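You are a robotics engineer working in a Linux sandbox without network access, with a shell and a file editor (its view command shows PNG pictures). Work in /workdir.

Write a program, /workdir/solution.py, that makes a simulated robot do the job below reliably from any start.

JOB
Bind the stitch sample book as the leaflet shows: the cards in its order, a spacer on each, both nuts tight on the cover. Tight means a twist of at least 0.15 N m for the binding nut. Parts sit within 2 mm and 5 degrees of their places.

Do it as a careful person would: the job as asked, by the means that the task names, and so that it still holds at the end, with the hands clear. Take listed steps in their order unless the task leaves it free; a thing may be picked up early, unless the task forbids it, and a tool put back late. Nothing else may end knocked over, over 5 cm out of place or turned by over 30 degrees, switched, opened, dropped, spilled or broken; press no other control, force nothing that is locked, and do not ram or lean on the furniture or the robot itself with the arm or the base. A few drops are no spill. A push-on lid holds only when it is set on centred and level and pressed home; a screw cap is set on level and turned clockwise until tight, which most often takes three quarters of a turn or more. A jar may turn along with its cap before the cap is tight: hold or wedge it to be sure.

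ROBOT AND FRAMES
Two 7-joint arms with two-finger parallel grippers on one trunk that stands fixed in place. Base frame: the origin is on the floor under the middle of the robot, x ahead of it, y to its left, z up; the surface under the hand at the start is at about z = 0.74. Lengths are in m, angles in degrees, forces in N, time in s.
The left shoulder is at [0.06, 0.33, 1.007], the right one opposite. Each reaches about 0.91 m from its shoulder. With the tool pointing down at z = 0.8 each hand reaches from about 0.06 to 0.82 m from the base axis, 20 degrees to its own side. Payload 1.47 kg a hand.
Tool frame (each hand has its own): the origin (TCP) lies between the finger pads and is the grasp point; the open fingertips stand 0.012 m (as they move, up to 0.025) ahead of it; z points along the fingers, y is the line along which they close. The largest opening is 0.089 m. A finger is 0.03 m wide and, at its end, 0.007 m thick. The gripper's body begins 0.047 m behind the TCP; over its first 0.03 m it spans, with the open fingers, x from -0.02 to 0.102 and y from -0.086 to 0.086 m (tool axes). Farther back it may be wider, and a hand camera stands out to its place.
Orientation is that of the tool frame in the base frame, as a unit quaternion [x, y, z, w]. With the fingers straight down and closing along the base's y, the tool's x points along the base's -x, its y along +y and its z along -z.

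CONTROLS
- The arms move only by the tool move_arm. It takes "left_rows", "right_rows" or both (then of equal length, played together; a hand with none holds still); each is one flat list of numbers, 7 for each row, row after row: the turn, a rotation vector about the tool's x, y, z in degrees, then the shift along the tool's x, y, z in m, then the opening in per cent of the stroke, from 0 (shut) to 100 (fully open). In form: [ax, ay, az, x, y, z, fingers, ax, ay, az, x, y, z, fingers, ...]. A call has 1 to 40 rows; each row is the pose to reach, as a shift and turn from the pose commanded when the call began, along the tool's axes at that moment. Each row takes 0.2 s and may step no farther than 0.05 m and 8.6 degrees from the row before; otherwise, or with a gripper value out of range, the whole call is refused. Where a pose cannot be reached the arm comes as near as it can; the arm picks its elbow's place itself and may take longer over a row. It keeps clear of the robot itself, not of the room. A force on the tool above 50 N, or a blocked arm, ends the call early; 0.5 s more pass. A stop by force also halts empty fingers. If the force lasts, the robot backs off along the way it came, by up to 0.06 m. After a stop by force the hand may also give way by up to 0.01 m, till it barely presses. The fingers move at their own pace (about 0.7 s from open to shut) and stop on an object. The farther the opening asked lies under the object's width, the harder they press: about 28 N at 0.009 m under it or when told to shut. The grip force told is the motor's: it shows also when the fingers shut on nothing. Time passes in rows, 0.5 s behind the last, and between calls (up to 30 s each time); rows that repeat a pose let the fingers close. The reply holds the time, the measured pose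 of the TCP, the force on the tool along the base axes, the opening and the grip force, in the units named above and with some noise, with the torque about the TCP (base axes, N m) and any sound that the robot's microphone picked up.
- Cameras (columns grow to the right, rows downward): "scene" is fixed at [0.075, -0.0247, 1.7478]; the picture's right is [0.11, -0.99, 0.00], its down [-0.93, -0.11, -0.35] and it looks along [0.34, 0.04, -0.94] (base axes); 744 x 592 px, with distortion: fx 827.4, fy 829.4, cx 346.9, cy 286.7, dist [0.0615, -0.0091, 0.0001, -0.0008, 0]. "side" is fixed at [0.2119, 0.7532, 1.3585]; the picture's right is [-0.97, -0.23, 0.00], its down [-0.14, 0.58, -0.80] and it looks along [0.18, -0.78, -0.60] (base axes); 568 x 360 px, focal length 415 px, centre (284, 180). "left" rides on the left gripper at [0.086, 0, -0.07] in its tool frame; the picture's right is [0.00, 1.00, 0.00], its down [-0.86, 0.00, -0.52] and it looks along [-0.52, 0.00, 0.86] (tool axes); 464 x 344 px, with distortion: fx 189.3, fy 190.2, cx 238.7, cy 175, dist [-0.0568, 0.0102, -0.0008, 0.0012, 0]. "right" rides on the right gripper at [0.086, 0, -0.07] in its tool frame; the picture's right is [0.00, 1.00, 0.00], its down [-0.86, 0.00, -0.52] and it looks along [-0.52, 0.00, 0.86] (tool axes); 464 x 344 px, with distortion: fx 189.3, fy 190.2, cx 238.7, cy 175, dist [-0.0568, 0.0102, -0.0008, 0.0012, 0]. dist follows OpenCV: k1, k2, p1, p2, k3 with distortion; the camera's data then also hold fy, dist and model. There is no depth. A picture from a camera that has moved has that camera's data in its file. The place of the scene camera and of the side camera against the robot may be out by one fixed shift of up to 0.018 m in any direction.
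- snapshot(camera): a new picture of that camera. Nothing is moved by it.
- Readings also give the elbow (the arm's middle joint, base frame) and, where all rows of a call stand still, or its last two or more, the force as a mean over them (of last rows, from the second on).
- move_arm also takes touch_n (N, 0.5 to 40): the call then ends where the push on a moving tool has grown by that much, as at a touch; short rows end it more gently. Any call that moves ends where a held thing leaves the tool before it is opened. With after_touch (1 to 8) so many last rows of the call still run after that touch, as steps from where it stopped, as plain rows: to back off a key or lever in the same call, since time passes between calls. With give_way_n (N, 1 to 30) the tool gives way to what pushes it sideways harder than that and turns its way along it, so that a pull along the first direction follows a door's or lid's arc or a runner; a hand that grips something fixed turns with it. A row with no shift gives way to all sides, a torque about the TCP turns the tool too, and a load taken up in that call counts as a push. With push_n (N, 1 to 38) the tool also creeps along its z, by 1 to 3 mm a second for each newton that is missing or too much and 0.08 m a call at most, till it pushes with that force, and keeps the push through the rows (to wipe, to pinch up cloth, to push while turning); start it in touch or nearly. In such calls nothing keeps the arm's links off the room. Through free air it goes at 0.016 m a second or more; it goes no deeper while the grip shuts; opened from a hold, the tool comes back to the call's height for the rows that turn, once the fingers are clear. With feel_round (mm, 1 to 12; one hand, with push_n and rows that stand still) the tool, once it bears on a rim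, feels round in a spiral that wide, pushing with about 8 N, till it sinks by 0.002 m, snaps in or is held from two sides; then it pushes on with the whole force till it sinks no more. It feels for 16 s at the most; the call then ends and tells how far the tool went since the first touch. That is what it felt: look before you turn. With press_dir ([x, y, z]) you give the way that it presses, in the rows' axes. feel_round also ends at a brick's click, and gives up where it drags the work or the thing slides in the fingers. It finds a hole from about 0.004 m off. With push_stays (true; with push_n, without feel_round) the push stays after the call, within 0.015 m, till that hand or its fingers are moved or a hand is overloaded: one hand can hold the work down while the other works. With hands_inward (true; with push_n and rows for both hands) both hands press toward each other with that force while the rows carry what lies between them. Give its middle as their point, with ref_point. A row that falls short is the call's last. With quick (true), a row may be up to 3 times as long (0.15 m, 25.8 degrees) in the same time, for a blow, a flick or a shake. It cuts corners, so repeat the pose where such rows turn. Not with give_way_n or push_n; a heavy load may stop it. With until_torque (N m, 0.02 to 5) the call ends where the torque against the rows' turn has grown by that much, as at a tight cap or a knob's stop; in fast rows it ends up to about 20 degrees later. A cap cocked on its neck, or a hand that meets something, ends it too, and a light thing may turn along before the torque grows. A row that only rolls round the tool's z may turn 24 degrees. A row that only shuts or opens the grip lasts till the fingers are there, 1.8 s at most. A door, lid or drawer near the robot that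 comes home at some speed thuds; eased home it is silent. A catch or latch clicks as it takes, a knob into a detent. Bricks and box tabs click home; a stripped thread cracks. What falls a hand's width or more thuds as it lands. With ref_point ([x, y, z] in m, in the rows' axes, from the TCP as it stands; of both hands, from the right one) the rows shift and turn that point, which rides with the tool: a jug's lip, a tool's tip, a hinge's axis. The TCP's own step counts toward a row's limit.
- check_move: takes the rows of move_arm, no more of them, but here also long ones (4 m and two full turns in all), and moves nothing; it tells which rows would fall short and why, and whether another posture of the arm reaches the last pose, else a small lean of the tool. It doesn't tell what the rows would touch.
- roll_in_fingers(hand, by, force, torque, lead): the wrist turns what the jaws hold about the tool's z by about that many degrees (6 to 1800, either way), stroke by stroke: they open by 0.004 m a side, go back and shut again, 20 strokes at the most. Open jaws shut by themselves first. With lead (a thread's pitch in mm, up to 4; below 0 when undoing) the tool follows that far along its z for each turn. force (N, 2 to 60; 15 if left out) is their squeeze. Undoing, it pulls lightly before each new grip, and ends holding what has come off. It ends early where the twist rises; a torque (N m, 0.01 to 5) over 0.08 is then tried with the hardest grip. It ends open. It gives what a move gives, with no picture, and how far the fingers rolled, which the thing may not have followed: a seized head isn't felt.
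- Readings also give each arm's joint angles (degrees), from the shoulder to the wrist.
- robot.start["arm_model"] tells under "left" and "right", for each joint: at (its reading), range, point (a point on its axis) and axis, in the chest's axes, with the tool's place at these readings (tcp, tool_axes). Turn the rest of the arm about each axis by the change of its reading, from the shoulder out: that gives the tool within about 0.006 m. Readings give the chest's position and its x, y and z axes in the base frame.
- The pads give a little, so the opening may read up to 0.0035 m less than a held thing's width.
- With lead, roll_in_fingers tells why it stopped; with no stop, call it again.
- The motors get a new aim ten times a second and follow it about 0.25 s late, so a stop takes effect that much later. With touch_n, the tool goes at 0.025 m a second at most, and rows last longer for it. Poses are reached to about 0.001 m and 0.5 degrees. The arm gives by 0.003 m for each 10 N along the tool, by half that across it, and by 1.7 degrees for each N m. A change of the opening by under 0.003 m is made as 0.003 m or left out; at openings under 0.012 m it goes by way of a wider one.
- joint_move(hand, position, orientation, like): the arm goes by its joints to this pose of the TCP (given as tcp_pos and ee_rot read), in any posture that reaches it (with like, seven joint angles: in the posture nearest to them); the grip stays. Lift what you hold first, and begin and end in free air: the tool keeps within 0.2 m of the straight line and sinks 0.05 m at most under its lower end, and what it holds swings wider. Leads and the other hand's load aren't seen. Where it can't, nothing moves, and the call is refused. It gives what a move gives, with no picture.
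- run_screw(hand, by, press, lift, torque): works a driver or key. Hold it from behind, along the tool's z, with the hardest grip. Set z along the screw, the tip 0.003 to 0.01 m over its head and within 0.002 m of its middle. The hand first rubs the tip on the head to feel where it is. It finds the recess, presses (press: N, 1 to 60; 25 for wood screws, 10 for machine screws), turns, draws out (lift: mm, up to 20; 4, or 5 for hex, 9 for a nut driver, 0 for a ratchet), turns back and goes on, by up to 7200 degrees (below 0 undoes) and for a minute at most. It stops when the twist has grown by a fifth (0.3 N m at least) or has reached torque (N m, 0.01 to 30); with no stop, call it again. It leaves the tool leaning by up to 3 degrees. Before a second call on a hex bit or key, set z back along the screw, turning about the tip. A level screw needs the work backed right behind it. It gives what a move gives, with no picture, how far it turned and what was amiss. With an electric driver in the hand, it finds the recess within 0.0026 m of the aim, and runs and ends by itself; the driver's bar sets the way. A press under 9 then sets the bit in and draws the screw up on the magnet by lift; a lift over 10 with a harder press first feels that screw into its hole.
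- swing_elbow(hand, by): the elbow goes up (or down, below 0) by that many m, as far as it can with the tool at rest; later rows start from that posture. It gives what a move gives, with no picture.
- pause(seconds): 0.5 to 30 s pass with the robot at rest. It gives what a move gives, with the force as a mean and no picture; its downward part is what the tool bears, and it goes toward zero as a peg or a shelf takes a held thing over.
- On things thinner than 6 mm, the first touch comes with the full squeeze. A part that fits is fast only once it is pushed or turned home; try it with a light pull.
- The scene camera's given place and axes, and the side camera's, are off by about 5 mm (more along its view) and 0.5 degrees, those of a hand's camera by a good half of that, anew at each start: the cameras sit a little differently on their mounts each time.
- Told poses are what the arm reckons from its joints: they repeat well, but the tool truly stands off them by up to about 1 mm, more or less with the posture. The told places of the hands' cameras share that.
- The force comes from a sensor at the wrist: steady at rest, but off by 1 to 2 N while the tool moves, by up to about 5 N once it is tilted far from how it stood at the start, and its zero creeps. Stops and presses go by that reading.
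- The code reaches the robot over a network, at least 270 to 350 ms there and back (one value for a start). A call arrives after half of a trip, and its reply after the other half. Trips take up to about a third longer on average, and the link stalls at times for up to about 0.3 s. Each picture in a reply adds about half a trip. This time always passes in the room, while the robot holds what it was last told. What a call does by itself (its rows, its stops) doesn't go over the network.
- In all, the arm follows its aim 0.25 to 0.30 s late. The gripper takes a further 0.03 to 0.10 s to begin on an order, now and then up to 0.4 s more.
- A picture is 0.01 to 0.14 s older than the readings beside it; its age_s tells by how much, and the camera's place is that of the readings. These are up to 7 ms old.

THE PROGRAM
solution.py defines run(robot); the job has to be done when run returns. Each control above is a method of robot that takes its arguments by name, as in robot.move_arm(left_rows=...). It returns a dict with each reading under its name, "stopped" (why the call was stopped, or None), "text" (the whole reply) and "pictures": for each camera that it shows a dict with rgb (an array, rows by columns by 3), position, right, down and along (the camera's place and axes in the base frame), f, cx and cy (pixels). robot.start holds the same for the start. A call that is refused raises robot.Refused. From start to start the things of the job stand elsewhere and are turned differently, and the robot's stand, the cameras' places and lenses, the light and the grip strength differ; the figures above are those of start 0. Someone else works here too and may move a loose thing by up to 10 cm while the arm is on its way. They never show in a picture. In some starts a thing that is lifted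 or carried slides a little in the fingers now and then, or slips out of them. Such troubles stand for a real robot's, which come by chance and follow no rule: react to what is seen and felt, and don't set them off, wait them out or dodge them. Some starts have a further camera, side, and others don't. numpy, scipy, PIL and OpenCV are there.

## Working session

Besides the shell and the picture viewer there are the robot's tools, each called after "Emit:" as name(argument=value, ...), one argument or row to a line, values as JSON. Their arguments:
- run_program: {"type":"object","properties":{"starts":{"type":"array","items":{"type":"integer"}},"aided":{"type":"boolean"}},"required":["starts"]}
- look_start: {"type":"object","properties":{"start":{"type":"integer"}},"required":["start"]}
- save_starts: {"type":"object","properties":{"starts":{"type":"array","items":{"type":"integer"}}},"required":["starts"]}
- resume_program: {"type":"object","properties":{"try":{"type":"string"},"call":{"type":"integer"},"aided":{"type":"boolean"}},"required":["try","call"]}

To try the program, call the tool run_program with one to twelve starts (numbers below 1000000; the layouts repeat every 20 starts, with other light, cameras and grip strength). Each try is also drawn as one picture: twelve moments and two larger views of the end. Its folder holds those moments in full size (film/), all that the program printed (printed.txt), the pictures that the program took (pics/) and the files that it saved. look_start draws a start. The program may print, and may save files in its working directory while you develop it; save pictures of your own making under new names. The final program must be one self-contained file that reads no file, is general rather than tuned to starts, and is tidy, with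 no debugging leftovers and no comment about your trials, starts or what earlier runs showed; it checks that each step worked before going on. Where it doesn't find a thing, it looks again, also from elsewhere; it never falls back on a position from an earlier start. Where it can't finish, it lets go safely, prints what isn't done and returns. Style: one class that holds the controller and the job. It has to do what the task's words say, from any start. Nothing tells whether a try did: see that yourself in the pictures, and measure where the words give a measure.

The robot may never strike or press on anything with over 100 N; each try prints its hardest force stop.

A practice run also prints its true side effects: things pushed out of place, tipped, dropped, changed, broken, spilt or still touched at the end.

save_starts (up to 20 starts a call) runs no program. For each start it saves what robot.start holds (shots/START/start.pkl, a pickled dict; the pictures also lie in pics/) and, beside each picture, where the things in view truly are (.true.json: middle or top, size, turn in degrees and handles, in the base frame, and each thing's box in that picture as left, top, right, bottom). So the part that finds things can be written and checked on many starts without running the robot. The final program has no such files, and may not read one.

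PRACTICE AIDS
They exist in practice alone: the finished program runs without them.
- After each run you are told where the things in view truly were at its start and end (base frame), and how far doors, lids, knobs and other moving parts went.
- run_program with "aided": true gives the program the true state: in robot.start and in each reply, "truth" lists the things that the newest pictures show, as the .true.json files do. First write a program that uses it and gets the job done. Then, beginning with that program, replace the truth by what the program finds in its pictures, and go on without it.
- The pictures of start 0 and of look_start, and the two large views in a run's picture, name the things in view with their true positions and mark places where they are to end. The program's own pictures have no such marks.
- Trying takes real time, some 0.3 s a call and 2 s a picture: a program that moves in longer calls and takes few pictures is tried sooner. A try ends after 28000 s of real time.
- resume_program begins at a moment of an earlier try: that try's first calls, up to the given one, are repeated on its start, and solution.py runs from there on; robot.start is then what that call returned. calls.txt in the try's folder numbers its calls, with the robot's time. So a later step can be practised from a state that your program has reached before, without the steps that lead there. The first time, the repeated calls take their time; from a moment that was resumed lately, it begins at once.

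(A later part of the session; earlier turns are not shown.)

View /workdir/v/a.png

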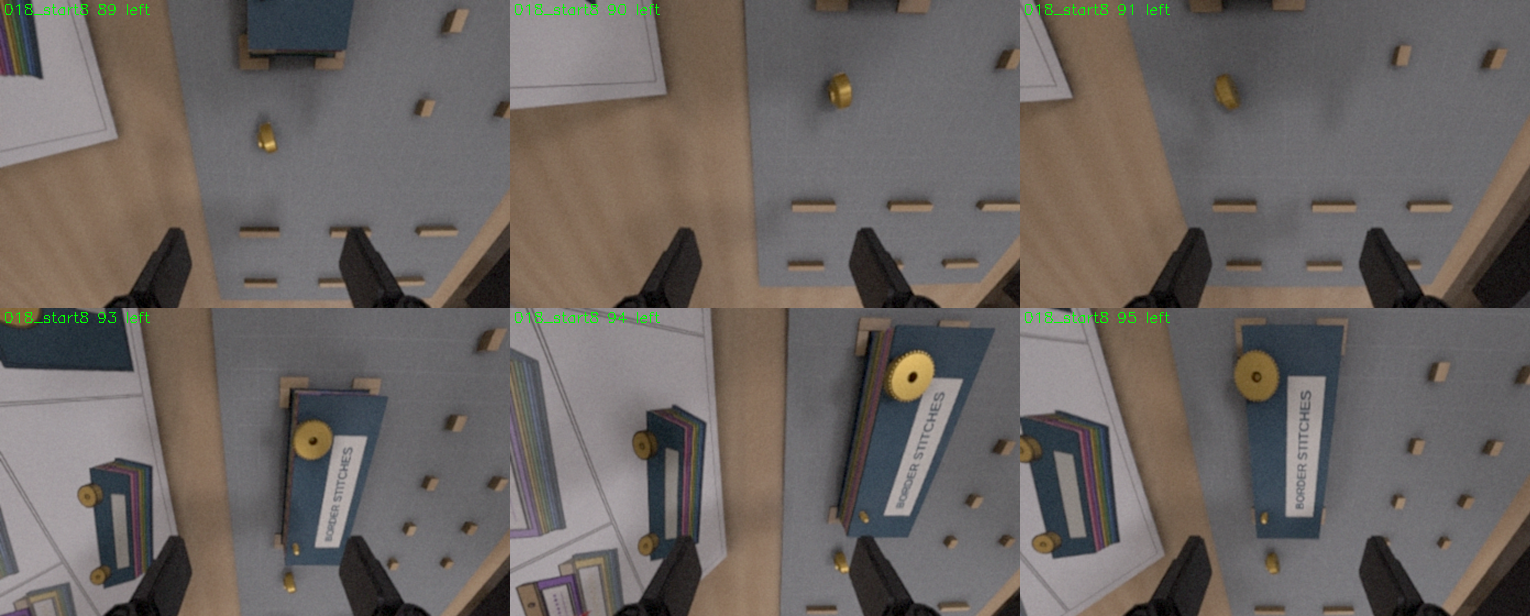

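```bash
cd /workdir && cat build.sh && wc -l src/*.py && sed -n 1,420p src/c_job.py
```

```text
#!/bin/bash
# usage: build.sh clean | build.sh dev [stop stage]
cd /workdir
if [ "$1" = clean ]; then cat src/a_vision.py src/b_find.py src/c_job.py | grep -v '# DEV$' > solution.py
else cat src/a_vision.py src/b_find.py src/c_job.py src/z_dev.py > solution.py; echo "STOP_AT = '$2'" >> solution.py; fi
python3 -m py_compile solution.py && wc -l solution.py
  461 src/a_vision.py
  250 src/b_find.py
 1027 src/c_job.py
   88 src/z_dev.py
 1826 total


# ---------------------------------------------------------------- ways to grip

DOWN = turn('x', 180)
JAW_ROOM = 0.007            # between each open finger and the part
SQUEEZE = 0.007             # the fingers are told to shut this much under its width
NUT_GRIP = shift(z=fingertip(NUT.width) - 0.007) @ DOWN     # the pose of a well held nut in the tool frame


def flat_grasps(part, depth):
    """Ways to take a flat part: by its long edges, or by its faces if it stands steeply.

    Each gives the tool's pose at full depth, how much of that depth it can spare, and a cost.
    An awkward one is only good for laying the part down somewhere else.
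    """
    shape, pose = part.shape, part.pose
    sine, cosine = np.abs(unit(pose[2, 1:3]))
    steep, width = sine > 0.77, shape.width * cosine + shape.height * sine
    edge = (shape.width * sine * (1 if steep else -1) + shape.height * cosine) / 2
    depth, least = (0.014, 0.006) if steep else (depth, 0.002)
    for along, half, lean in itertools.product((0, 12, -12, 24, -24, 40, -40, 58, -58), (0, 180), (0, 6, -6, 10, -10, 14, -14)):
        place = carried(pose, (along * MM, 0, -shape.height / 2)) + (0, 0, edge)
        tool = shift(*place) @ turn('z', yaw_of(pose) + half) @ DOWN @ turn('y', lean)
        slant = abs(tool[:3, 2] @ pose[:3, 0])
        yield SimpleNamespace(
            pose=tool @ shift(z=depth - 0.0075 * slant - fingertip(width)), width=width, spare=depth - least + 0.004 * slant,
            awkward=abs(along) > 30 or slant > 0.3 or sine > (0.2 if shape is SPACER else 0.09),
            cost=0.008 * abs(along) + 0.02 * abs(lean) + 1.2 * slant)


def nut_grasps(part):
    """The same for a nut. One that lies tilted is taken by the ends of its level diameter."""
    axis, tilted = part.pose[:3, 2], tilt_of(part.pose) > 20
    heading = np.arctan2(axis[1], axis[0]) / DEG if tilted else 0
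    yaws = (0, 15, -15, 180, 165, 195) if tilted else range(0, 360, 15)
    for yaw, lean, aside in itertools.product(yaws, (0, 12, -12, 24, -24), (0, 7, -7)):
        tool = shift(*(part.pose @ KNOB)[:3, 3]) @ turn('z', heading + yaw) @ DOWN @ turn('y', lean)
        yield SimpleNamespace(
            pose=tool @ shift(aside * MM, 0, -(NUT_GRIP @ KNOB)[2, 3]), width=NUT.width, spare=0.003,
            awkward=bool(part.stray or lean or aside),
            cost=0.02 * abs(lean) + 0.08 * abs(aside) + 0.3 * (tilted and yaw % 180 != 0))


# ---------------------------------------------------------------- the controller and the job

HANDS = {'left': 1, 'right': -1}
ATTEMPTS = 16
EASY_POSTURE = (40, 30, -15, 90, 10, 65)    # the first six joints with the elbow up and the shoulder unwound
GRIPPER_HULL = np.vstack([box((-0.02,), (-0.086, 0.086), (-0.047,)), box((0.11,), (-0.03, 0.03), (-0.047, -0.11)),
                          box((-0.05,), (-0.05, 0.05), (-0.11,))])
LEAFLET_FOOT = box(steps(0.21, 0.003), np.arange(0, 0.06, 0.004), (0,))


def cheapest(options):
    return min(options, key=lambda option: option.cost, default=None)


class Binder:
    """Finds the parts, stacks them on the posts and tightens the nuts, with whichever hand is nearer."""

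    def __init__(self, robot):
        self.robot, self.readings = robot, robot.start
        self.arms = {hand: self.describe_arm(hand) for hand in HANDS}
        self.hand = None        # the hand that is out at work
        self.held = None        # the part that it holds, with its pose in the tool frame
        self.book = shift(z=TABLE_GUESS + TABLE_DEPTH)
        self.leaflet = None
        self.fixtures = JIG.top  # points on what is fixed to the board, in the book's frame
        self.loose = []         # the parts last seen lying about
        self.misses = []        # the tool's poses at grips that failed
        self.layers = 0         # how many parts are on the posts
        self.fastened = []      # the hand that tightened each nut, and its pose then in the book's frame
        self.to_do = (['finding the back cover', 'reading the leaflet']
                      + [f'{shape.name} {layer // 2 + 1}' for layer, shape in enumerate(LAYERS[:-1])]
                      + ['the front cover', 'the first nut', 'the second nut', 'trying the first nut again'])

    def describe_arm(self, hand):
        model, start = self.readings['arm_model'][hand], self.readings
        points, axis = np.array(model['point']), np.array(model['tool_axes'][2])
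        wrist = points[5] - model['tcp']
        tool = self.measured(hand)
        return SimpleNamespace(
            shoulder=points[1] @ np.array(start['chest axes']) + start['chest position'],
            span=np.linalg.norm(points[3] - points[1]) + np.linalg.norm(points[5] - points[3]),
            behind=wrist @ axis, aside=np.linalg.norm(np.cross(wrist, axis)),
            sense=np.sign(axis @ model['axis'][6]), aim=tool, gap=start[hand + '_finger_gap'],
            camera=inverse(tool) @ make_view(start['pictures'][hand]).camera, mount=np.eye(4),
            offset=np.eye(4), book=None)

    # ------------------------------------------------------------ what an arm can do

    @property
    def arm(self):
        return self.arms[self.hand]

    def reading(self, name):
        return self.readings[f'{self.hand}_{name}']

    def measured(self, hand):
        return frame(Rotation.from_quat(self.readings[hand + '_ee_rot']).as_matrix(), self.readings[hand + '_tcp_pos'])

    def reaches(self, hand, pose):
        arm = self.arms[hand]
        flange = carried(pose, (0, 0, arm.behind)) - arm.shoulder
        sideways = np.linalg.norm(np.cross(flange, pose[:3, 2]))
        return np.hypot(flange @ pose[:3, 2], sideways - arm.aside) < arm.span - 0.014

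    def within_reach(self, hand, pose):
        """The pose drawn level toward the shoulder until the arm reaches it."""
        toward = (self.arms[hand].shoulder - pose[:3, 3]) * (1, 1, 0)
        options = (shift(*toward * share) @ pose for share in np.arange(0, 0.6, 0.01))
        return next((option for option in options if self.reaches(hand, option)), pose)

    def wrist(self, hand):
        """The last joint's angle, counted clockwise as seen from above."""
        return self.arms[hand].sense * self.readings[hand + '_joint angles'][6]

    def wrist_plan(self, hand, start, wrist, goal):
        """The turn about the vertical between two poses that suits the last joint, and about where it ends."""
        arm = self.arms[hand]
        before, after = (np.arctan2(*(pose[:3, 3] - arm.shoulder)[1::-1]) / DEG for pose in (start, goal))
        short = wrapped(yaw_of(goal) - yaw_of(start))
        ends = {way: wrist + wrapped(after - before) - way for way in (short, short - 360, short + 360)}
        way = short if abs(ends[short]) < 175 else min(ends, key=lambda option: abs(ends[option]))
        return way, ends[way]

    def wrist_at(self, hand, pose):
        return self.wrist_plan(hand, self.arms[hand].aim, self.wrist(hand), pose)[1]

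    def clears_leaflet(self, pose):
        if self.leaflet is None:
            return True
        x, y, z = carried(inverse(self.leaflet) @ pose, GRIPPER_HULL).T
        return not ((np.abs(x) < 0.235) & (y < 0.33) & (z < 0.012) & (z > -0.2)).any()

    def feasible(self, hand, pose):
        return (self.reaches(hand, pose) and self.reaches(hand, shift(z=0.07) @ pose)
                and abs(self.wrist_at(hand, pose)) < 160 and self.clears_leaflet(pose))

    def viewpoint(self, pose):
        """The pose drawn back as far as the arm's reach and the leaflet demand."""
        pose = self.within_reach(self.hand, pose)
        while not self.clears_leaflet(pose):
            pose = shift(x=-0.01) @ pose
        return pose

    def easy_yaw(self, hand):
        """With this yaw the camera points to the middle, and the wrist has room to both sides."""
        return -90 * HANDS[hand]

    def wound_up(self):
        """Whether the shoulder has swung over to its other side, where the arm errs differently."""
        first, second, third = np.abs(self.reading('joint angles')[:3])
        return second > 15 and max(first, third) > 85

    def hands(self):
        """Both hands, the one at work first."""
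        return sorted(HANDS, key=lambda hand: hand != self.hand)

    # ------------------------------------------------------------ moving

    def play(self, rows, **options):
        """Plays rows of shift (m) and turn (rad) from the commanded pose, and keeps track of that pose."""
        arm, rows = self.arm, np.array(rows)
        opening = np.full((len(rows), 1), min(100.0, 100 * arm.gap / STROKE))
        flat = np.hstack([rows[:, 3:] / DEG, rows[:, :3], opening]).ravel().tolist()
        self.readings = self.robot.move_arm(**{self.hand + '_rows': flat}, **options)
        actual, aim = self.measured(self.hand), arm.aim @ twist(rows[-1])
        if self.readings['stopped']:
            ends = np.vstack([np.zeros(6), rows, 2 * rows[-1] - (rows[-2] if len(rows) > 1 else 0)])
            path = [arm.aim @ twist(first + share * (second - first))
                    for first, second in zip(ends, ends[1:]) for share in np.arange(0, 1, 0.1)]
            aim = min(path, key=lambda pose: np.linalg.norm(untwist(inverse(pose) @ actual) * np.repeat([1, 0.1], 3)))
        error = untwist(inverse(aim) @ actual)
        astray = np.linalg.norm(error[:3]) > 0.006 or np.linalg.norm(error[3:]) > 2.5 * DEG
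        arm.aim = aim @ twist(error * (1 if astray else 0 if options else 0.2))
        note('play', self, len(rows), error, options, astray)  # DEV
        return not self.readings['stopped'] and not astray

    def move(self, *goals, step=0.04, **options):
        """Moves through the poses, and tells whether it got there."""
        path, wrist = [self.arm.aim], self.wrist(self.hand)
        for goal in goals:
            start = path[-1]
            way, wrist = self.wrist_plan(self.hand, start, wrist, goal)
            lean = untwist(inverse(start) @ turn('z', -way) @ goal) * np.repeat([0, 1], 3)
            length = goal[:3, 3] - start[:3, 3]
            count = max(1, np.linalg.norm(length) / step, (abs(way) + np.linalg.norm(lean) / DEG) / 8)
            for share in np.linspace(0, 1, int(np.ceil(count)) + 1)[1:]:
                rotation = turn('z', way * share) @ start @ twist(lean * share)
                path.append(frame(rotation[:3, :3], start[:3, 3] + length * share))
        path = path[1:] + path[-1:] * (0 if options else 2)
        while path:
            rows = [untwist(inverse(self.arm.aim) @ pose) for pose in path[:40]]
            rows = list(itertools.takewhile(lambda row: np.linalg.norm(row[3:]) < 170 * DEG, rows))
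            if not self.play(rows, **options):
                return False
            path = path[len(rows):]
        return True

    def fly(self, goal):
        """Goes to a pose by way of a height that clears the posts."""
        start = self.arm.aim
        height = max(self.travel_height(), min(start[2, 3], goal[2, 3]))
        if self.held:
            lowest = body(self.held.shape, goal @ self.held.grip)[:, 2].min()
            height = max(height, goal[2, 3] + self.book[2, 3] + POST_HEIGHT + 0.012 - lowest)
        return self.move(*(at_height(pose, height) for pose in (start, goal) if pose[2, 3] < height - 0.002), goal)

    def travel(self, goal):
        """Flies to a pose. If the arm falls short or winds up on the way, it sets out anew from an easy posture."""
        if self.fly(goal) and not self.wound_up():
            return True
        if self.held and not self.holds():
            return False
        middle = [0.5, HANDS[self.hand] * 0.12, TABLE_GUESS + 0.2]
        if self.fly(frame(self.arm.aim[:3, :3], middle)):
            with contextlib.suppress(self.robot.Refused):
                self.readings = self.robot.joint_move(
                    hand=self.hand, position=middle, orientation=Rotation.from_matrix(goal[:3, :3]).as_quat().tolist(),
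                    like=[*EASY_POSTURE, float(self.arm.sense * self.wrist_at(self.hand, goal))])
                self.arm.aim = self.measured(self.hand)
                note('UNWOUND', self.reading('joint angles'), self.readings['stopped'])  # DEV
        return self.fly(goal)

    def travel_height(self):
        return self.book[2, 3] + POST_HEIGHT + 0.046

    def rise(self):
        if self.arm.aim[2, 3] < self.travel_height():
            self.move(at_height(self.arm.aim, self.travel_height()), step=0.015)

    def lower(self, goal, force, step=0.002):
        """Goes gently to a pose, stops at a touch, and tells how much height is left."""
        self.move(goal, step=step, touch_n=force)
        return self.measured(self.hand)[2, 3] - goal[2, 3]

    def roll(self, degrees, sink=0.0, rate=24.0, **options):
        """Sets the fingers, then turns the tool about its own axis while it goes ahead by sink."""
        shares = np.linspace(0, 1, int(np.ceil(abs(degrees) / rate)) + 1)
        return self.play([(0, 0, sink * share, 0, 0, degrees * DEG * share) for share in shares], **options)

    def fingers(self, gap):
        self.arm.gap = gap
        self.play(np.zeros((2, 6)))

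    def holds(self):
        gap = self.reading('finger_gap')
        return gap > 0.0006 and abs(gap - self.held.gap) < 0.0028 and self.reading('grip_force') > 3

    def touch(self, spots, force, yaws=(0, 90, 180, 270), reach=0.004):
        """Brings shut fingers down on the first of some spots on the book that suits an arm, and up to reach past it.
        Gives how far over the spot they met something."""
        for hand, spot in itertools.product(self.hands(), spots):
            tools = [shift(*spot) @ turn('z', yaw) @ DOWN @ shift(z=-fingertip(0)) for yaw in yaws]
            tools = [tool for tool in tools if self.feasible(hand, self.book @ tool)]
            if tools:
                self.use(hand)
                self.arm.gap = 0
                tool = min((self.book @ tool for tool in tools), key=lambda tool: -tool[:3, 0] @ self.arm.aim[:3, 0])
                if self.travel(at_height(tool, max(self.travel_height(), tool[2, 3] + 0.012))):
                    self.lower(shift(z=0.004) @ tool, force, 0.005)
                    return self.lower(shift(z=-reach) @ tool, force) - reach
        raise RuntimeError('the book is out of reach')

    def gauge(self, spot, force, references):
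        """Touches a spot on the book. If it seems off, a touch on a known height first takes out the arm's own error."""
        high = self.touch([spot], force)
        if 0.001 < abs(high) < 0.0045:
            error = self.touch(references, 2.5, (0, 180))
            note('REFERENCE', high * 1e3, error * 1e3)  # DEV
            if abs(error) < 0.0035:
                self.book = self.arm.book = shift(z=error) @ self.book
            high = self.touch([spot], force)
        return high

    def park(self):
        goal = shift(0.32, HANDS[self.hand] * 0.39, TABLE_GUESS + 0.27) @ turn('z', self.easy_yaw(self.hand)) @ DOWN
        if not self.fly(goal):
            self.travel(goal)

    def use(self, hand):
        """Makes this the hand at work, with the other one out of its way."""
        if hand != self.hand:
            self.hand = next(other for other in HANDS if other != hand)
            self.park()
            self.hand = hand
            if self.arm.book is not None:
                self.book = self.arm.book

    # ------------------------------------------------------------ looking

    def view_of(self, camera, picture):
        view = make_view(picture)
        if camera not in HANDS:
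            return view
        arm = self.arms[camera]
        view.tool, view.reading = arm.offset @ view.camera @ inverse(arm.camera), self.measured(camera)
        view.camera = view.tool @ arm.camera @ arm.mount
        return without(view, *gripper_bodies(view.tool, self.readings[camera + '_finger_gap']))

    def look(self, camera=None):
        camera = camera or self.hand
        return self.view_of(camera, self.robot.snapshot(camera=camera)['pictures'][camera])

    def look_from(self, pose):
        self.travel(self.viewpoint(pose))
        return self.look()

    def uncluttered(self, view):
        """The view without the nuts on the posts and the leaflet, whose drawings look much like the parts."""
        hidden = [body(NUT, self.nut_seat(post), 0.004) for post in range(len(self.fastened))]
        if self.leaflet is not None:
            hidden.append(carried(self.leaflet, box(steps(0.215, 0.043), np.linspace(0.006, 0.31, 9), (0,))))
        return without(view, *hidden)

    def overlook(self, hand, x, y, height):
        """A picture with the hand's camera high over a place."""
        self.use(hand)
        self.arm.gap = STROKE
        tool = turn('z', self.easy_yaw(hand)) @ DOWN @ turn('y', 12)
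        return self.look_from(shift(x, y, self.book[2, 3] + height) @ tool @ shift(x=-0.02))

    def outlooks(self):
        """Pictures of the work place, each from somewhere else."""
        x, y = self.book[:2, 3] if self.book[0, 3] else (0.5, 0.0)
        hands = self.hands()
        yield self.look('scene')
        for hand in hands:
            yield self.overlook(hand, x - 0.06, y + HANDS[hand] * 0.17, 0.2)
        self.park()
        yield self.look('scene')
        for hand, (ahead, aside) in itertools.product(hands[::-1], ((0.03, 0.0), (-0.18, 0.05), (-0.16, 0.28), (0.03, 0.28))):
            yield self.overlook(hand, x + ahead, np.clip(y + HANDS[hand] * aside, -0.45, 0.45), 0.15)

    # ------------------------------------------------------------ keeping track of the parts

    def seat(self, layer):
        return self.book @ shift(y=CARD.spine - LAYERS[layer].spine, z=(layer + 1) * CARD.height)

    def nut_seat(self, post):
        return self.seat(len(LAYERS) - 1) @ shift(POSTS[post], COVER.spine, NUT.height)

    def floor(self, points):
        """The height of the board, or of the table beside it, under each point."""
        places = carried(inverse(self.book), points)[:, :2]
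        on_board = ((places > BOARD[0]) & (places < BOARD[1])).all(1)
        return self.book[2, 3] - np.where(on_board, BOARD_DEPTH, TABLE_DEPTH)

    def obstacles(self, but=None):
        """Points on top of all that stands about."""
        things = [(self.book, self.fixtures)] + [(self.seat(layer), LAYERS[layer].top) for layer in range(self.layers)[-2:]]
        things += [(self.nut_seat(post), NUT.top) for post in range(len(self.fastened))]
        things += [(part.pose, part.shape.top) for part in self.loose if part is not but]
        return np.vstack([carried(*thing) for thing in [*things, (self.leaflet, LEAFLET_FOOT)]])

    def settle(self, part, slack):
        """Calls a part a stray unless it lies as parts are laid out, which tells its height exactly."""
        if part.shape is NUT:
            heights = self.floor(carried(part.pose, 1.1 * NUT_RIM[:, :3])) + NUT.height
            neat = np.ptp(heights) == 0 and part.pose[2, 2] > 0
        else:
            heights = [self.book[2, 3] + REST_HEIGHT]
            neat = abs((yaw_of(part.pose) - yaw_of(self.book) + 45) % 90 - 45) < 4
        part.stray = not (neat and tilt_of(part.pose) < 3 and abs(part.pose[2, 3] - heights[0]) < slack)
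        if not part.stray:
            part.pose = at_height(levelled(part.pose), heights[0])

    def survey(self, views, shape, near=None, tilted=False, slack=0.015):
        """Notes the loose parts of a shape that some views show near a pose, or anywhere, and gives them."""
        views = [self.uncluttered(view) for view in views]
        place, radius, count = ((0.5, 0.0), 0.5, 14) if near is None else (near[:2, 3], 0.13, 6)
        if shape is NUT:
            rises = range(-9, 43, 3) if len(views) > 1 else (0,)
            fits = find_nuts(views, (*place, self.book[2, 3] + 0.006), radius, count // 2 + 1, rises)
        else:
            fits = find_flat(views, shape, (*place, self.book[2, 3] + 0.008), radius, count, tilted)
        note('survey', shape.name, len(views), [(round(f.support, 2), untwist(f.pose), round(tilt_of(f.pose))) for f in fits])  # DEV
        for found in fits:
            self.settle(found, slack)
            self.loose = [part for part in self.loose if not self.same(part, found)]
        self.loose += fits
        return fits

    def suits(self, part, shape, colour):
        return part.shape is shape and (colour is None or np.linalg.norm(part.tint - colour) < 0.2)

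    def same(self, first, second):
        """Whether two sightings are of one part."""
        if not self.suits(first, second.shape, second.tint):
            return False
        if first.shape is SPACER:
            return in_line(first.pose, second.pose, 0.026, 12)
        return first.shape is not NUT or apart(first.pose, second.pose) < 0.026

    def forget(self, part):
        self.loose = [other for other in self.loose if other is not part]

    def known(self, shape, colour=None):
        return [part for part in self.loose if self.suits(part, shape, colour)]

    def seek(self, shape, colour, count):
        """The known loose parts of a kind; looks round until there are enough of them or no place is left."""
        outlooks = enumerate(self.outlooks())
        while len(self.known(shape, colour)) < count:
            number, view = next(outlooks, (0, None))
            if view is None:
                break
            self.survey([view], shape)
            if number > 2 and shape is not NUT and len(self.known(shape, colour)) < count:
                self.survey([view], shape, tilted=True)
        if not self.known(shape, colour):
            raise RuntimeError(f'a {shape.name} is nowhere to be seen')
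        return self.known(shape, colour)

    # ------------------------------------------------------------ getting ready

    def find_book(self, views):
        for view in itertools.chain(views, self.outlooks()):
```

```bash
cd /workdir && sed -n 420,760p src/c_job.py
```

```text
        for view in itertools.chain(views, self.outlooks()):
            found = best(find_flat([view], BACK, (0.5, 0.0, self.book[2, 3]), 0.45, 14))
            if found and found.support > 0.7:
                self.book = levelled(slid(view, found.pose, self.book[2, 3]))
                return
        raise RuntimeError('the back cover is nowhere to be seen')

    def nearer_hand(self, pose):
        return min(HANDS, key=lambda hand: np.linalg.norm(self.arms[hand].shoulder - pose[:3, 3]))

    def leaflet_views(self, views):
        """Pictures of the leaflet from in front of it, by either hand and from more than one distance."""
        foot = shift(*self.book[:3, 3] + (0.14, 0, -TABLE_DEPTH)) @ turn('z', -90)
        for view in views:
            found = find_leaflet(view, foot)
            if found.support > 0.75:
                self.leaflet = found.pose
                break
        hands = sorted(HANDS, key=lambda hand: hand != self.nearer_hand(foot))
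        for distance, hand in itertools.product((0.27, 0.34), hands):
            self.use(hand)
            sheet = foot @ LEAFLET_SLOPE if self.leaflet is None else self.leaflet
            camera = sheet @ shift(-0.03 * HANDS[hand], 0.27) @ turn('x', 8) @ shift(z=distance) @ turn('y', 180)
            self.arm.gap = STROKE
            self.travel(self.within_reach(hand, camera @ inverse(self.arm.camera)))
            view = self.look()
            found = find_leaflet(view, foot)
            note('leaflet', found.support, untwist(inverse(sheet) @ found.pose))  # DEV
            if found.support > 0.55:
                self.leaflet = found.pose
                yield view

    def read_leaflet(self, views):
        """The cards' tints in the leaflet's order."""
        for view in self.leaflet_views(views):
            for earlier, shape in itertools.product(views, (CARD, COVER, SPACER)):
                self.survey([earlier], shape)
            cards = self.seek(CARD, None, SAMPLES)
            if len(cards) < SAMPLES:
                raise RuntimeError('a card is nowhere to be seen')
            order = read_order(view, self.leaflet, np.array([card.tint for card in cards]))
            if order is not None:
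                return order
        raise RuntimeError('the leaflet could not be read')

    def book_views(self, hand):
        """Three pictures of the back cover with the hand turned three ways, and its pose by each of them."""
        for lift in (0, 0.02, 0.04):
            views, poses = [], []
            for yaw, height in ((0, 0.09), (self.easy_yaw(hand), 0.12), (-165 * HANDS[hand], 0.09)):
                self.travel(self.within_reach(hand, shift(*self.book[:3, 3]) @ shift(z=height + lift) @ turn('z', yaw) @ DOWN))
                view = self.look()
                found = best(find_flat([self.uncluttered(view)], BACK, self.book[:3, 3], 0.12, 5))
                if not found:
                    break
                reverse = found.pose[:3, 0] @ self.book[:3, 0] < 0
                self.book = at_height(levelled(found.pose), self.book[2, 3]) @ turn('z', 180 * reverse)
                views.append(view)
                poses.append(found.pose @ turn('z', 180 * reverse))
            else:
                return views, poses
        raise RuntimeError('the back cover does not show from close by')

    def align(self, views):
        """Finds the fixed shift between the arm's readings and its camera's told places, and moves the views by it."""
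        slopes = np.vstack([np.hstack([view.tool[:3, :3], np.eye(3)[:, :2]]) for view in views])
        misses = np.concatenate([(view.reading - view.tool)[:3, 3] for view in views])
        in_tool, level = np.split(np.linalg.lstsq(slopes, misses, rcond=None)[0], [3])
        note('aligned', in_tool * 1e3, level * 1e3)  # DEV
        self.arm.camera, self.arm.offset = shift(*-in_tool) @ self.arm.camera, shift(*level)
        for view in views:
            view.camera = self.arm.offset @ view.camera

    def calibrate(self, hand):
        """Finds where the book stands for this hand, and how its camera sits, by three looks and a touch."""
        self.use(hand)
        self.arm.gap = 0.05
        views, poses = self.book_views(hand)
        side = turn('z', 0 if posts_side(views, poses) > 0 else 180)
        self.align(views)
        rough = fit(views, BACK, self.book, (5, 5, 3, 0, 0, 1), (4, 0.4), (2, 2, 1.2, 0.8), poses)
        self.book = self.arm.book = rough.pose @ side
        height = self.touch([(x, -0.01, 0) for x in (0, 0.06, -0.06)], 2.5, (90, 270), 0.009)
        self.rise()
        self.use(hand)
        if abs(height) > 0.007:
            raise RuntimeError('the back cover was not felt where it was seen')
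        exact = fit(views, BACK, shift(z=height) @ rough.pose, (3, 3, 0, 0, 0, 1), (4, 0.4), (2, 2, 1.2, 0.8), poses)
        note('calibrated', hand, rough.support, untwist(rough.pose), exact.support, untwist(exact.pose), untwist(exact.mount))  # DEV
        if exact.support < 0.6:
            raise RuntimeError('the back cover could not be measured')
        self.arm.mount = exact.mount
        self.book = self.arm.book = exact.pose @ side

    # ------------------------------------------------------------ choosing a part and a grip

    def headroom(self, obstacles, tool, width):
        """How much deeper the fingers could go and still open round a width and shut on it."""
        x, y, z = carried(inverse(tool), obstacles).T
        outside = np.abs(y) - width / 2 - JAW_ROOM
        setback = np.interp(outside, (0.0085, 0.009, 0.016, 0.03), (0, 0.018, 0.03, 0.06))
        near = (np.abs(x) < 0.017) & (outside > -JAW_ROOM - 0.001) & (outside < 0.05)
        span = width / 2 + JAW_ROOM + 0.007
        tips = carried(tool, box((-0.015, 0.015), (-span, span), (fingertip(width),)))
        return min((z + setback - fingertip(width))[near].min(initial=1), (tips[:, 2] - self.floor(tips)).min())

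    def seats(self):
        """The poses in which the next flat part may lie on the posts."""
        seat = self.seat(self.layers)
        return [seat, seat @ turn('z', 180)] if LAYERS[self.layers] is SPACER else [seat]

    def over_post(self, hand):
        """The tool's pose that grips the next nut on its seat."""
        return shift(*self.nut_seat(len(self.fastened))[:3, 3]) @ turn('z', self.easy_yaw(hand)) @ inverse(NUT_GRIP)

    def placeable(self, hand, part, tool):
        if part.shape is NUT:
            return self.feasible(hand, self.over_post(hand))
        return any(self.feasible(hand, seat @ inverse(part.pose) @ tool) for seat in self.seats())

    def plan(self, part):
        """The best hand and grip for a part. Strays come cheap, most of all near the book, and covered parts dear."""
        shape, obstacles = part.shape, self.obstacles(part)
        obstacles = obstacles[np.linalg.norm(obstacles[:, :2] - part.pose[:2, 3], axis=1) < 0.15]
        x, y, z = carried(inverse(part.pose), obstacles).T
        covered = ((np.abs(x) < shape.length / 2) & (np.abs(y) < shape.width / 2) & (z > 0.002)).any()
        urgency = part.stray * (9 if apart(part.pose, self.book) < 0.09 else 2) - 3 * covered
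        grasps = nut_grasps(part) if shape is NUT else flat_grasps(part, 0.006 if self.layers < len(LAYERS) - 2 else 0.0045)
        chosen = SimpleNamespace(cost=np.inf)
        for grasp in sorted(grasps, key=lambda grasp: grasp.cost):
            if grasp.cost - urgency > chosen.cost:
                break
            lack = max(0.0, 0.0004 - self.headroom(obstacles, grasp.pose, grasp.width))
            pose = grasp.pose @ shift(z=-min(lack, grasp.spare))
            failures = sum(0.3 * (apart(pose, miss) < 0.08) + 0.4 * (apart(pose, miss) < 0.008 and askew(pose, miss) < 9)
                           for miss in self.misses)
            for hand in HANDS:
                feasible, awkward = self.feasible(hand, pose), grasp.awkward or not self.placeable(hand, part, pose)
                cost = (grasp.cost + 100 * lack + 3 * (lack > grasp.spare) + failures + awkward + 20 * (not feasible) - urgency
                        + np.linalg.norm(pose[:3, 3] - self.arms[hand].shoulder) + 0.1 * (hand != self.hand)
                        + abs(wrapped(yaw_of(pose) - self.easy_yaw(hand))) / 900)
                chosen = cheapest([chosen, SimpleNamespace(
                    part=part, hand=hand, pose=pose, width=grasp.width, cost=cost, awkward=awkward, feasible=feasible,
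                    shallow=lack > 0.002, blocked=lack > grasp.spare)])
        return chosen

    def inspect(self, plan):
        """Looks at a part from close above, from three sides unless it should be on its rests.
        Gives the parts of its shape that were seen well enough to grip them."""
        part, shape = plan.part, plan.part.shape
        self.forget(part)
        if shape is not NUT and not part.stray:
            self.arm.gap = shape.width + 0.02
            fits = self.survey([self.look_from(at_height(plan.pose, self.travel_height()))], shape, part.pose, slack=0.0023)
            return [found for found in fits if not found.stray and apart(found.pose, part.pose) < 0.03]
        self.arm.gap = STROKE
        if shape is NUT:
            height, yaw, places = 0.1, self.easy_yaw(self.hand), ((-36, 0), (-71, -45), (-71, 45))
        else:
            height, yaw, places = 0.125, yaw_of(plan.pose), ((20, 0), (-30, -60), (-30, 60))
        hover = shift(*part.pose[:2, 3], self.book[2, 3] + height) @ turn('z', yaw) @ DOWN
        views = [self.look_from(hover @ shift(x * MM, y * MM)) for x, y in places]
        for other in (CARD, COVER, SPACER, NUT):
            if other is not shape and self.known(other):
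                self.survey(views[:1], other, part.pose)
        fits = self.survey(views, shape, part.pose, True, 0.004 if shape is NUT else 0.002)
        return [found for found in fits if apart(found.pose, part.pose) < (0.05 if shape is NUT else 0.12)]

    def locate(self, shape, colour, count):
        """Chooses a part of a kind and looks at it. Gives the plan to take it, or None if that needs another look."""
        plan = cheapest(map(self.plan, self.seek(shape, colour, count)))
        self.use(plan.hand)
        fresh, plans = self.inspect(plan), []
        for part in fresh:
            if not part.stray:
                self.fixtures = np.vstack([self.fixtures, *(carried(inverse(self.book) @ part.pose, rest) for rest in shape.rests)])
        for plan in map(self.plan, self.known(shape, colour)):
            plan.ready = plan.hand == self.hand and any(plan.part is part for part in fresh)
            plan.cost -= 0.25 * plan.ready
            plans.append(plan)
        plan = cheapest(plans)
        note('plan', plan and (plan.hand, plan.ready, plan.part.stray, plan.cost, 'A' * bool(plan.awkward) + 'S' * bool(plan.shallow) + 'B' * bool(plan.blocked) + '!' * (not plan.feasible), untwist(inverse(plan.part.pose) @ plan.pose @ DOWN)))  # DEV
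        if plan and not plan.feasible and plan.ready:
            raise RuntimeError(f'a {shape.name} lies out of reach')
        return plan if plan and plan.ready else None

    # ------------------------------------------------------------ picking up and putting down

    def reach_round(self, plan):
        """Brings the open fingers down round a part; where it lies low, they feel for what it lies on."""
        self.arm.gap = plan.width + 2 * JAW_ROOM
        top = body(plan.part.shape, plan.part.pose)[:, 2].max()
        if not self.travel(at_height(plan.pose, max(self.travel_height(), top + 0.04))):
            return False
        if not plan.shallow:
            return self.lower(plan.pose, 4, 0.005) < 0.0025
        advance = fingertip(plan.width) - fingertip(self.arm.gap)
        self.lower(shift(z=0.003) @ plan.pose, 4, 0.005)
        left = self.lower(shift(z=-advance - 0.0012) @ plan.pose, 3)
        return left < 0.003 and self.move(shift(z=left - 0.0009) @ plan.pose)

    def drag_way(self, part, tool):
        """The level shift that brings a flat part's middle clear of other things without running it into them."""
        shape, obstacles, options = part.shape, self.obstacles(part), []
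        obstacles = obstacles[np.linalg.norm(obstacles[:, :2] - part.pose[:2, 3], axis=1) < 0.23]
        for place in box(steps(0.12, 0.02), steps(0.06, 0.02), (0,)):
            way = levelled(part.pose)[:3, :3] @ place
            end = shift(*way) @ levelled(part.pose)
            along, across, _ = np.abs(carried(inverse(end), obstacles)).T
            crowd = ((along < 0.03) & (across < shape.width / 2 + 0.018)).sum()
            x, y, z = np.vstack([carried(inverse(part.pose), obstacles - way * share) for share in np.linspace(0.2, 1, 5)]).T
            hits = ((np.abs(x) < shape.length / 2) & (np.abs(y) < shape.width / 2) & (z > 0.002 - shape.height)).sum()
            cost = (min(crowd, 1) + crowd / 500 + min(hits, 1) + hits / 100 + 100 * np.ptp(self.floor(body(shape, end)))
                    + np.linalg.norm(way) + 20 * (not way.any() or not self.feasible(self.hand, shift(*way) @ tool)))
            options.append(SimpleNamespace(way=way, cost=cost))
        note('drag', cheapest(options).way * 1e3, cheapest(options).cost)  # DEV
        return cheapest(options).way

    def drag(self, plan):
        """Presses shut fingers on a flat part, toward its lower edge, and slides it to where there is more room."""
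        part = plan.part
        spot = carried(part.pose, (0, -np.clip(3 * part.pose[2, 1], -0.5, 0.5) * part.shape.width / 2, 0))
        tool = shift(*spot) @ turn('z', yaw_of(plan.pose)) @ DOWN @ shift(z=-fingertip(0))
        way = self.drag_way(part, tool)
        self.arm.gap = 0
        if self.travel(at_height(tool, max(self.travel_height(), tool[2, 3] + 0.03))):
            self.lower(shift(z=0.009) @ tool, 2.5, 0.005)
            if self.lower(shift(z=-0.008) @ tool, 2.5) < 0.017:
                start = shift(z=-0.0009) @ self.arm.aim
                self.move(start)
                self.move(shift(*way) @ start, step=0.005, touch_n=6)
                part.pose = shift(*self.arm.aim[:2, 3] - start[:2, 3]) @ part.pose

    def grip(self, plan):
        """Shuts the fingers on a part; tells whether it sits in them fit to go to its place."""
        part = plan.part
        self.fingers(max(0.0, plan.width - SQUEEZE))
        if plan.awkward and self.reading('grip_force') < 3:
            self.fingers(0)
        self.forget(part)
        self.held = SimpleNamespace(shape=part.shape, tint=part.tint, grip=inverse(self.measured(self.hand)) @ part.pose,
                                    gap=self.reading('finger_gap') if plan.awkward else plan.width - 0.001)
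        if plan.awkward or part.shape is not NUT:
            return not plan.awkward
        x, _, z = self.held.grip[:3, 3]
        self.held.hole = shift(x, 0, z) @ DOWN
        well = self.nut_slip(self.look()) < 0.0025
        self.held.grip = shift(x, self.held.hole[1, 3], z) @ DOWN
        return well

    def take(self, plan):
        """Grips a part and lifts it; tells whether it is held fit to go to its place.
        A flat one is dragged instead if it is hemmed in, and after every second miss."""
        misses = sum(apart(plan.pose, miss) < 0.07 for miss in self.misses)
        if plan.part.shape is not NUT and misses % 3 == (0 if plan.blocked else 2):
            self.drag(plan)
        elif self.reach_round(plan):
            well = self.grip(plan)
            if self.holds():
                self.rise()
            if not self.holds():
                self.misses.append(plan.pose)
            elif well:
                return True
            self.put_aside()
            return False
        plan.part.stray = True
        self.misses.append(plan.pose)
        self.rise()
        return False

    def let_go(self):
        """Opens the fingers, and notes where the part should be."""
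        held, self.held = self.held, None
        self.loose.append(SimpleNamespace(shape=held.shape, tint=held.tint, pose=self.arm.aim @ held.grip, stray=True))
        self.fingers(held.shape.width + 2 * JAW_ROOM)

    def free_place(self):
        """A tool pose that stands the held part on a clear patch of the board, leaning so that it falls the right way up."""
        shape, grip, obstacles, options = self.held.shape, self.held.grip, self.obstacles(), []
        if shape is NUT:
            lean = turn('y', np.clip(np.arcsin(grip[0, 2]) / DEG, -24, 24))
        else:
            lean = turn('x', np.copysign(25, -grip[1, 2]) if self.held.gap < 0.006 else 0)
        for x, y, yaw in itertools.product(steps(0.2, 0.02), np.arange(-0.16, 0.05, 0.04), range(0, 360, 90)):
            spot = self.book @ shift(x, y, -BOARD_DEPTH) @ turn('z', yaw)
            corners = body(shape, spot @ DOWN @ lean @ grip)
            tool = shift(*spot[:3, 3] - (*corners.mean(0)[:2], corners[:, 2].min())) @ spot @ DOWN @ lean
            along, across, _ = np.abs(carried(inverse(spot), obstacles)).T
            crowd = ((along < shape.length / 2 + 0.014) & (across < shape.width / 2 + 0.022)).sum()
            cost = (min(crowd, 1) + crowd / 500 + 500 * np.ptp(self.floor(body(shape, spot, 0.005)))
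                    + 20 * (not self.feasible(self.hand, tool)) + apart(tool, self.arm.aim) + apart(tool, self.book)
                    + abs(self.wrist_at(self.hand, tool)) / 1500)
            options.append(SimpleNamespace(pose=tool, cost=cost))
        return cheapest(options).pose

    def put_aside(self):
        """Lays the part down clear of the others if it is still in the fingers; else notes where it was lost."""
        if self.holds():
            self.rise()
            goal = self.free_place()
            note('aside', untwist(inverse(self.book) @ goal @ self.held.grip))  # DEV
            if self.travel(at_height(goal, max(self.travel_height(), goal[2, 3] + 0.03))):
                self.lower(shift(z=-0.008) @ goal, 3, 0.004)
        self.let_go()
        self.rise()

    # ------------------------------------------------------------ stacking

    def see_held(self, view):
        """Measures how the held flat part sits in the fingers, and gives its pose, or None if it is gone."""
        shape, pose = self.held.shape, view.tool @ self.held.grip
        slack = (2, 1, 1, 0.5 if shape is SPACER else 1.5, 2, 1)
        found = fit([view], shape, pose, slack, reaches=(2, 1.5, 1, 0.8))
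        if found.support < 0.8:
            guesses = likeliest([view], shape, variations(pose, x=steps(30, 2), z=steps(4, 2), pitch=steps(30, 2)), 4)
            other = best(fit([view], shape, guess, slack, reaches=(2, 1.5, 1, 0.8)) for guess in guesses)
            found = other if other.support > found.support + 0.08 else found
        note('held', shape.name, round(found.support, 2), untwist(inverse(pose) @ found.pose), untwist(found.pose))  # DEV
        if found.support < 0.45 or not self.holds():
            return None
        self.held.grip = inverse(view.tool) @ found.pose
        return found.pose

    def tool_for(self, part_pose):
        return part_pose @ inverse(self.held.grip)

    def sight_book(self, view):
        """The book's pose by the corners of its jig, seen past the held part. If the board has moved, that is noted."""
        stack = body(CARD, self.book @ shift(z=(self.layers + 1) * CARD.height), 0.001, (self.layers + 1) * CARD.height)
        view = without(view, body(self.held.shape, view.tool @ self.held.grip, 0.001), stack)
        for reach, yaws in ((4.5, (0,)), (12, steps(3, 1))):
            guesses = variations(self.book, steps(reach, 1.5), steps(reach, 1.5), steps(4, 1), yaw=yaws)
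            found = best(fit([view], JIG, guess, (2, 2, 2, 0, 0, reach / 30), reaches=(1.5, 1.2, 0.8))
                         for guess in (self.book, *likeliest([view], JIG, guesses)))
            if found.support > 0.6:
                break
        note('jig', round(found.support, 2), untwist(inverse(self.book) @ found.pose))  # DEV
        if found.support > 0.6 and apart(found.pose, self.book) > 0.0012:
            moved = at_height(found.pose, self.book[2, 3]) @ inverse(self.book)
            for arm in self.arms.values():
```

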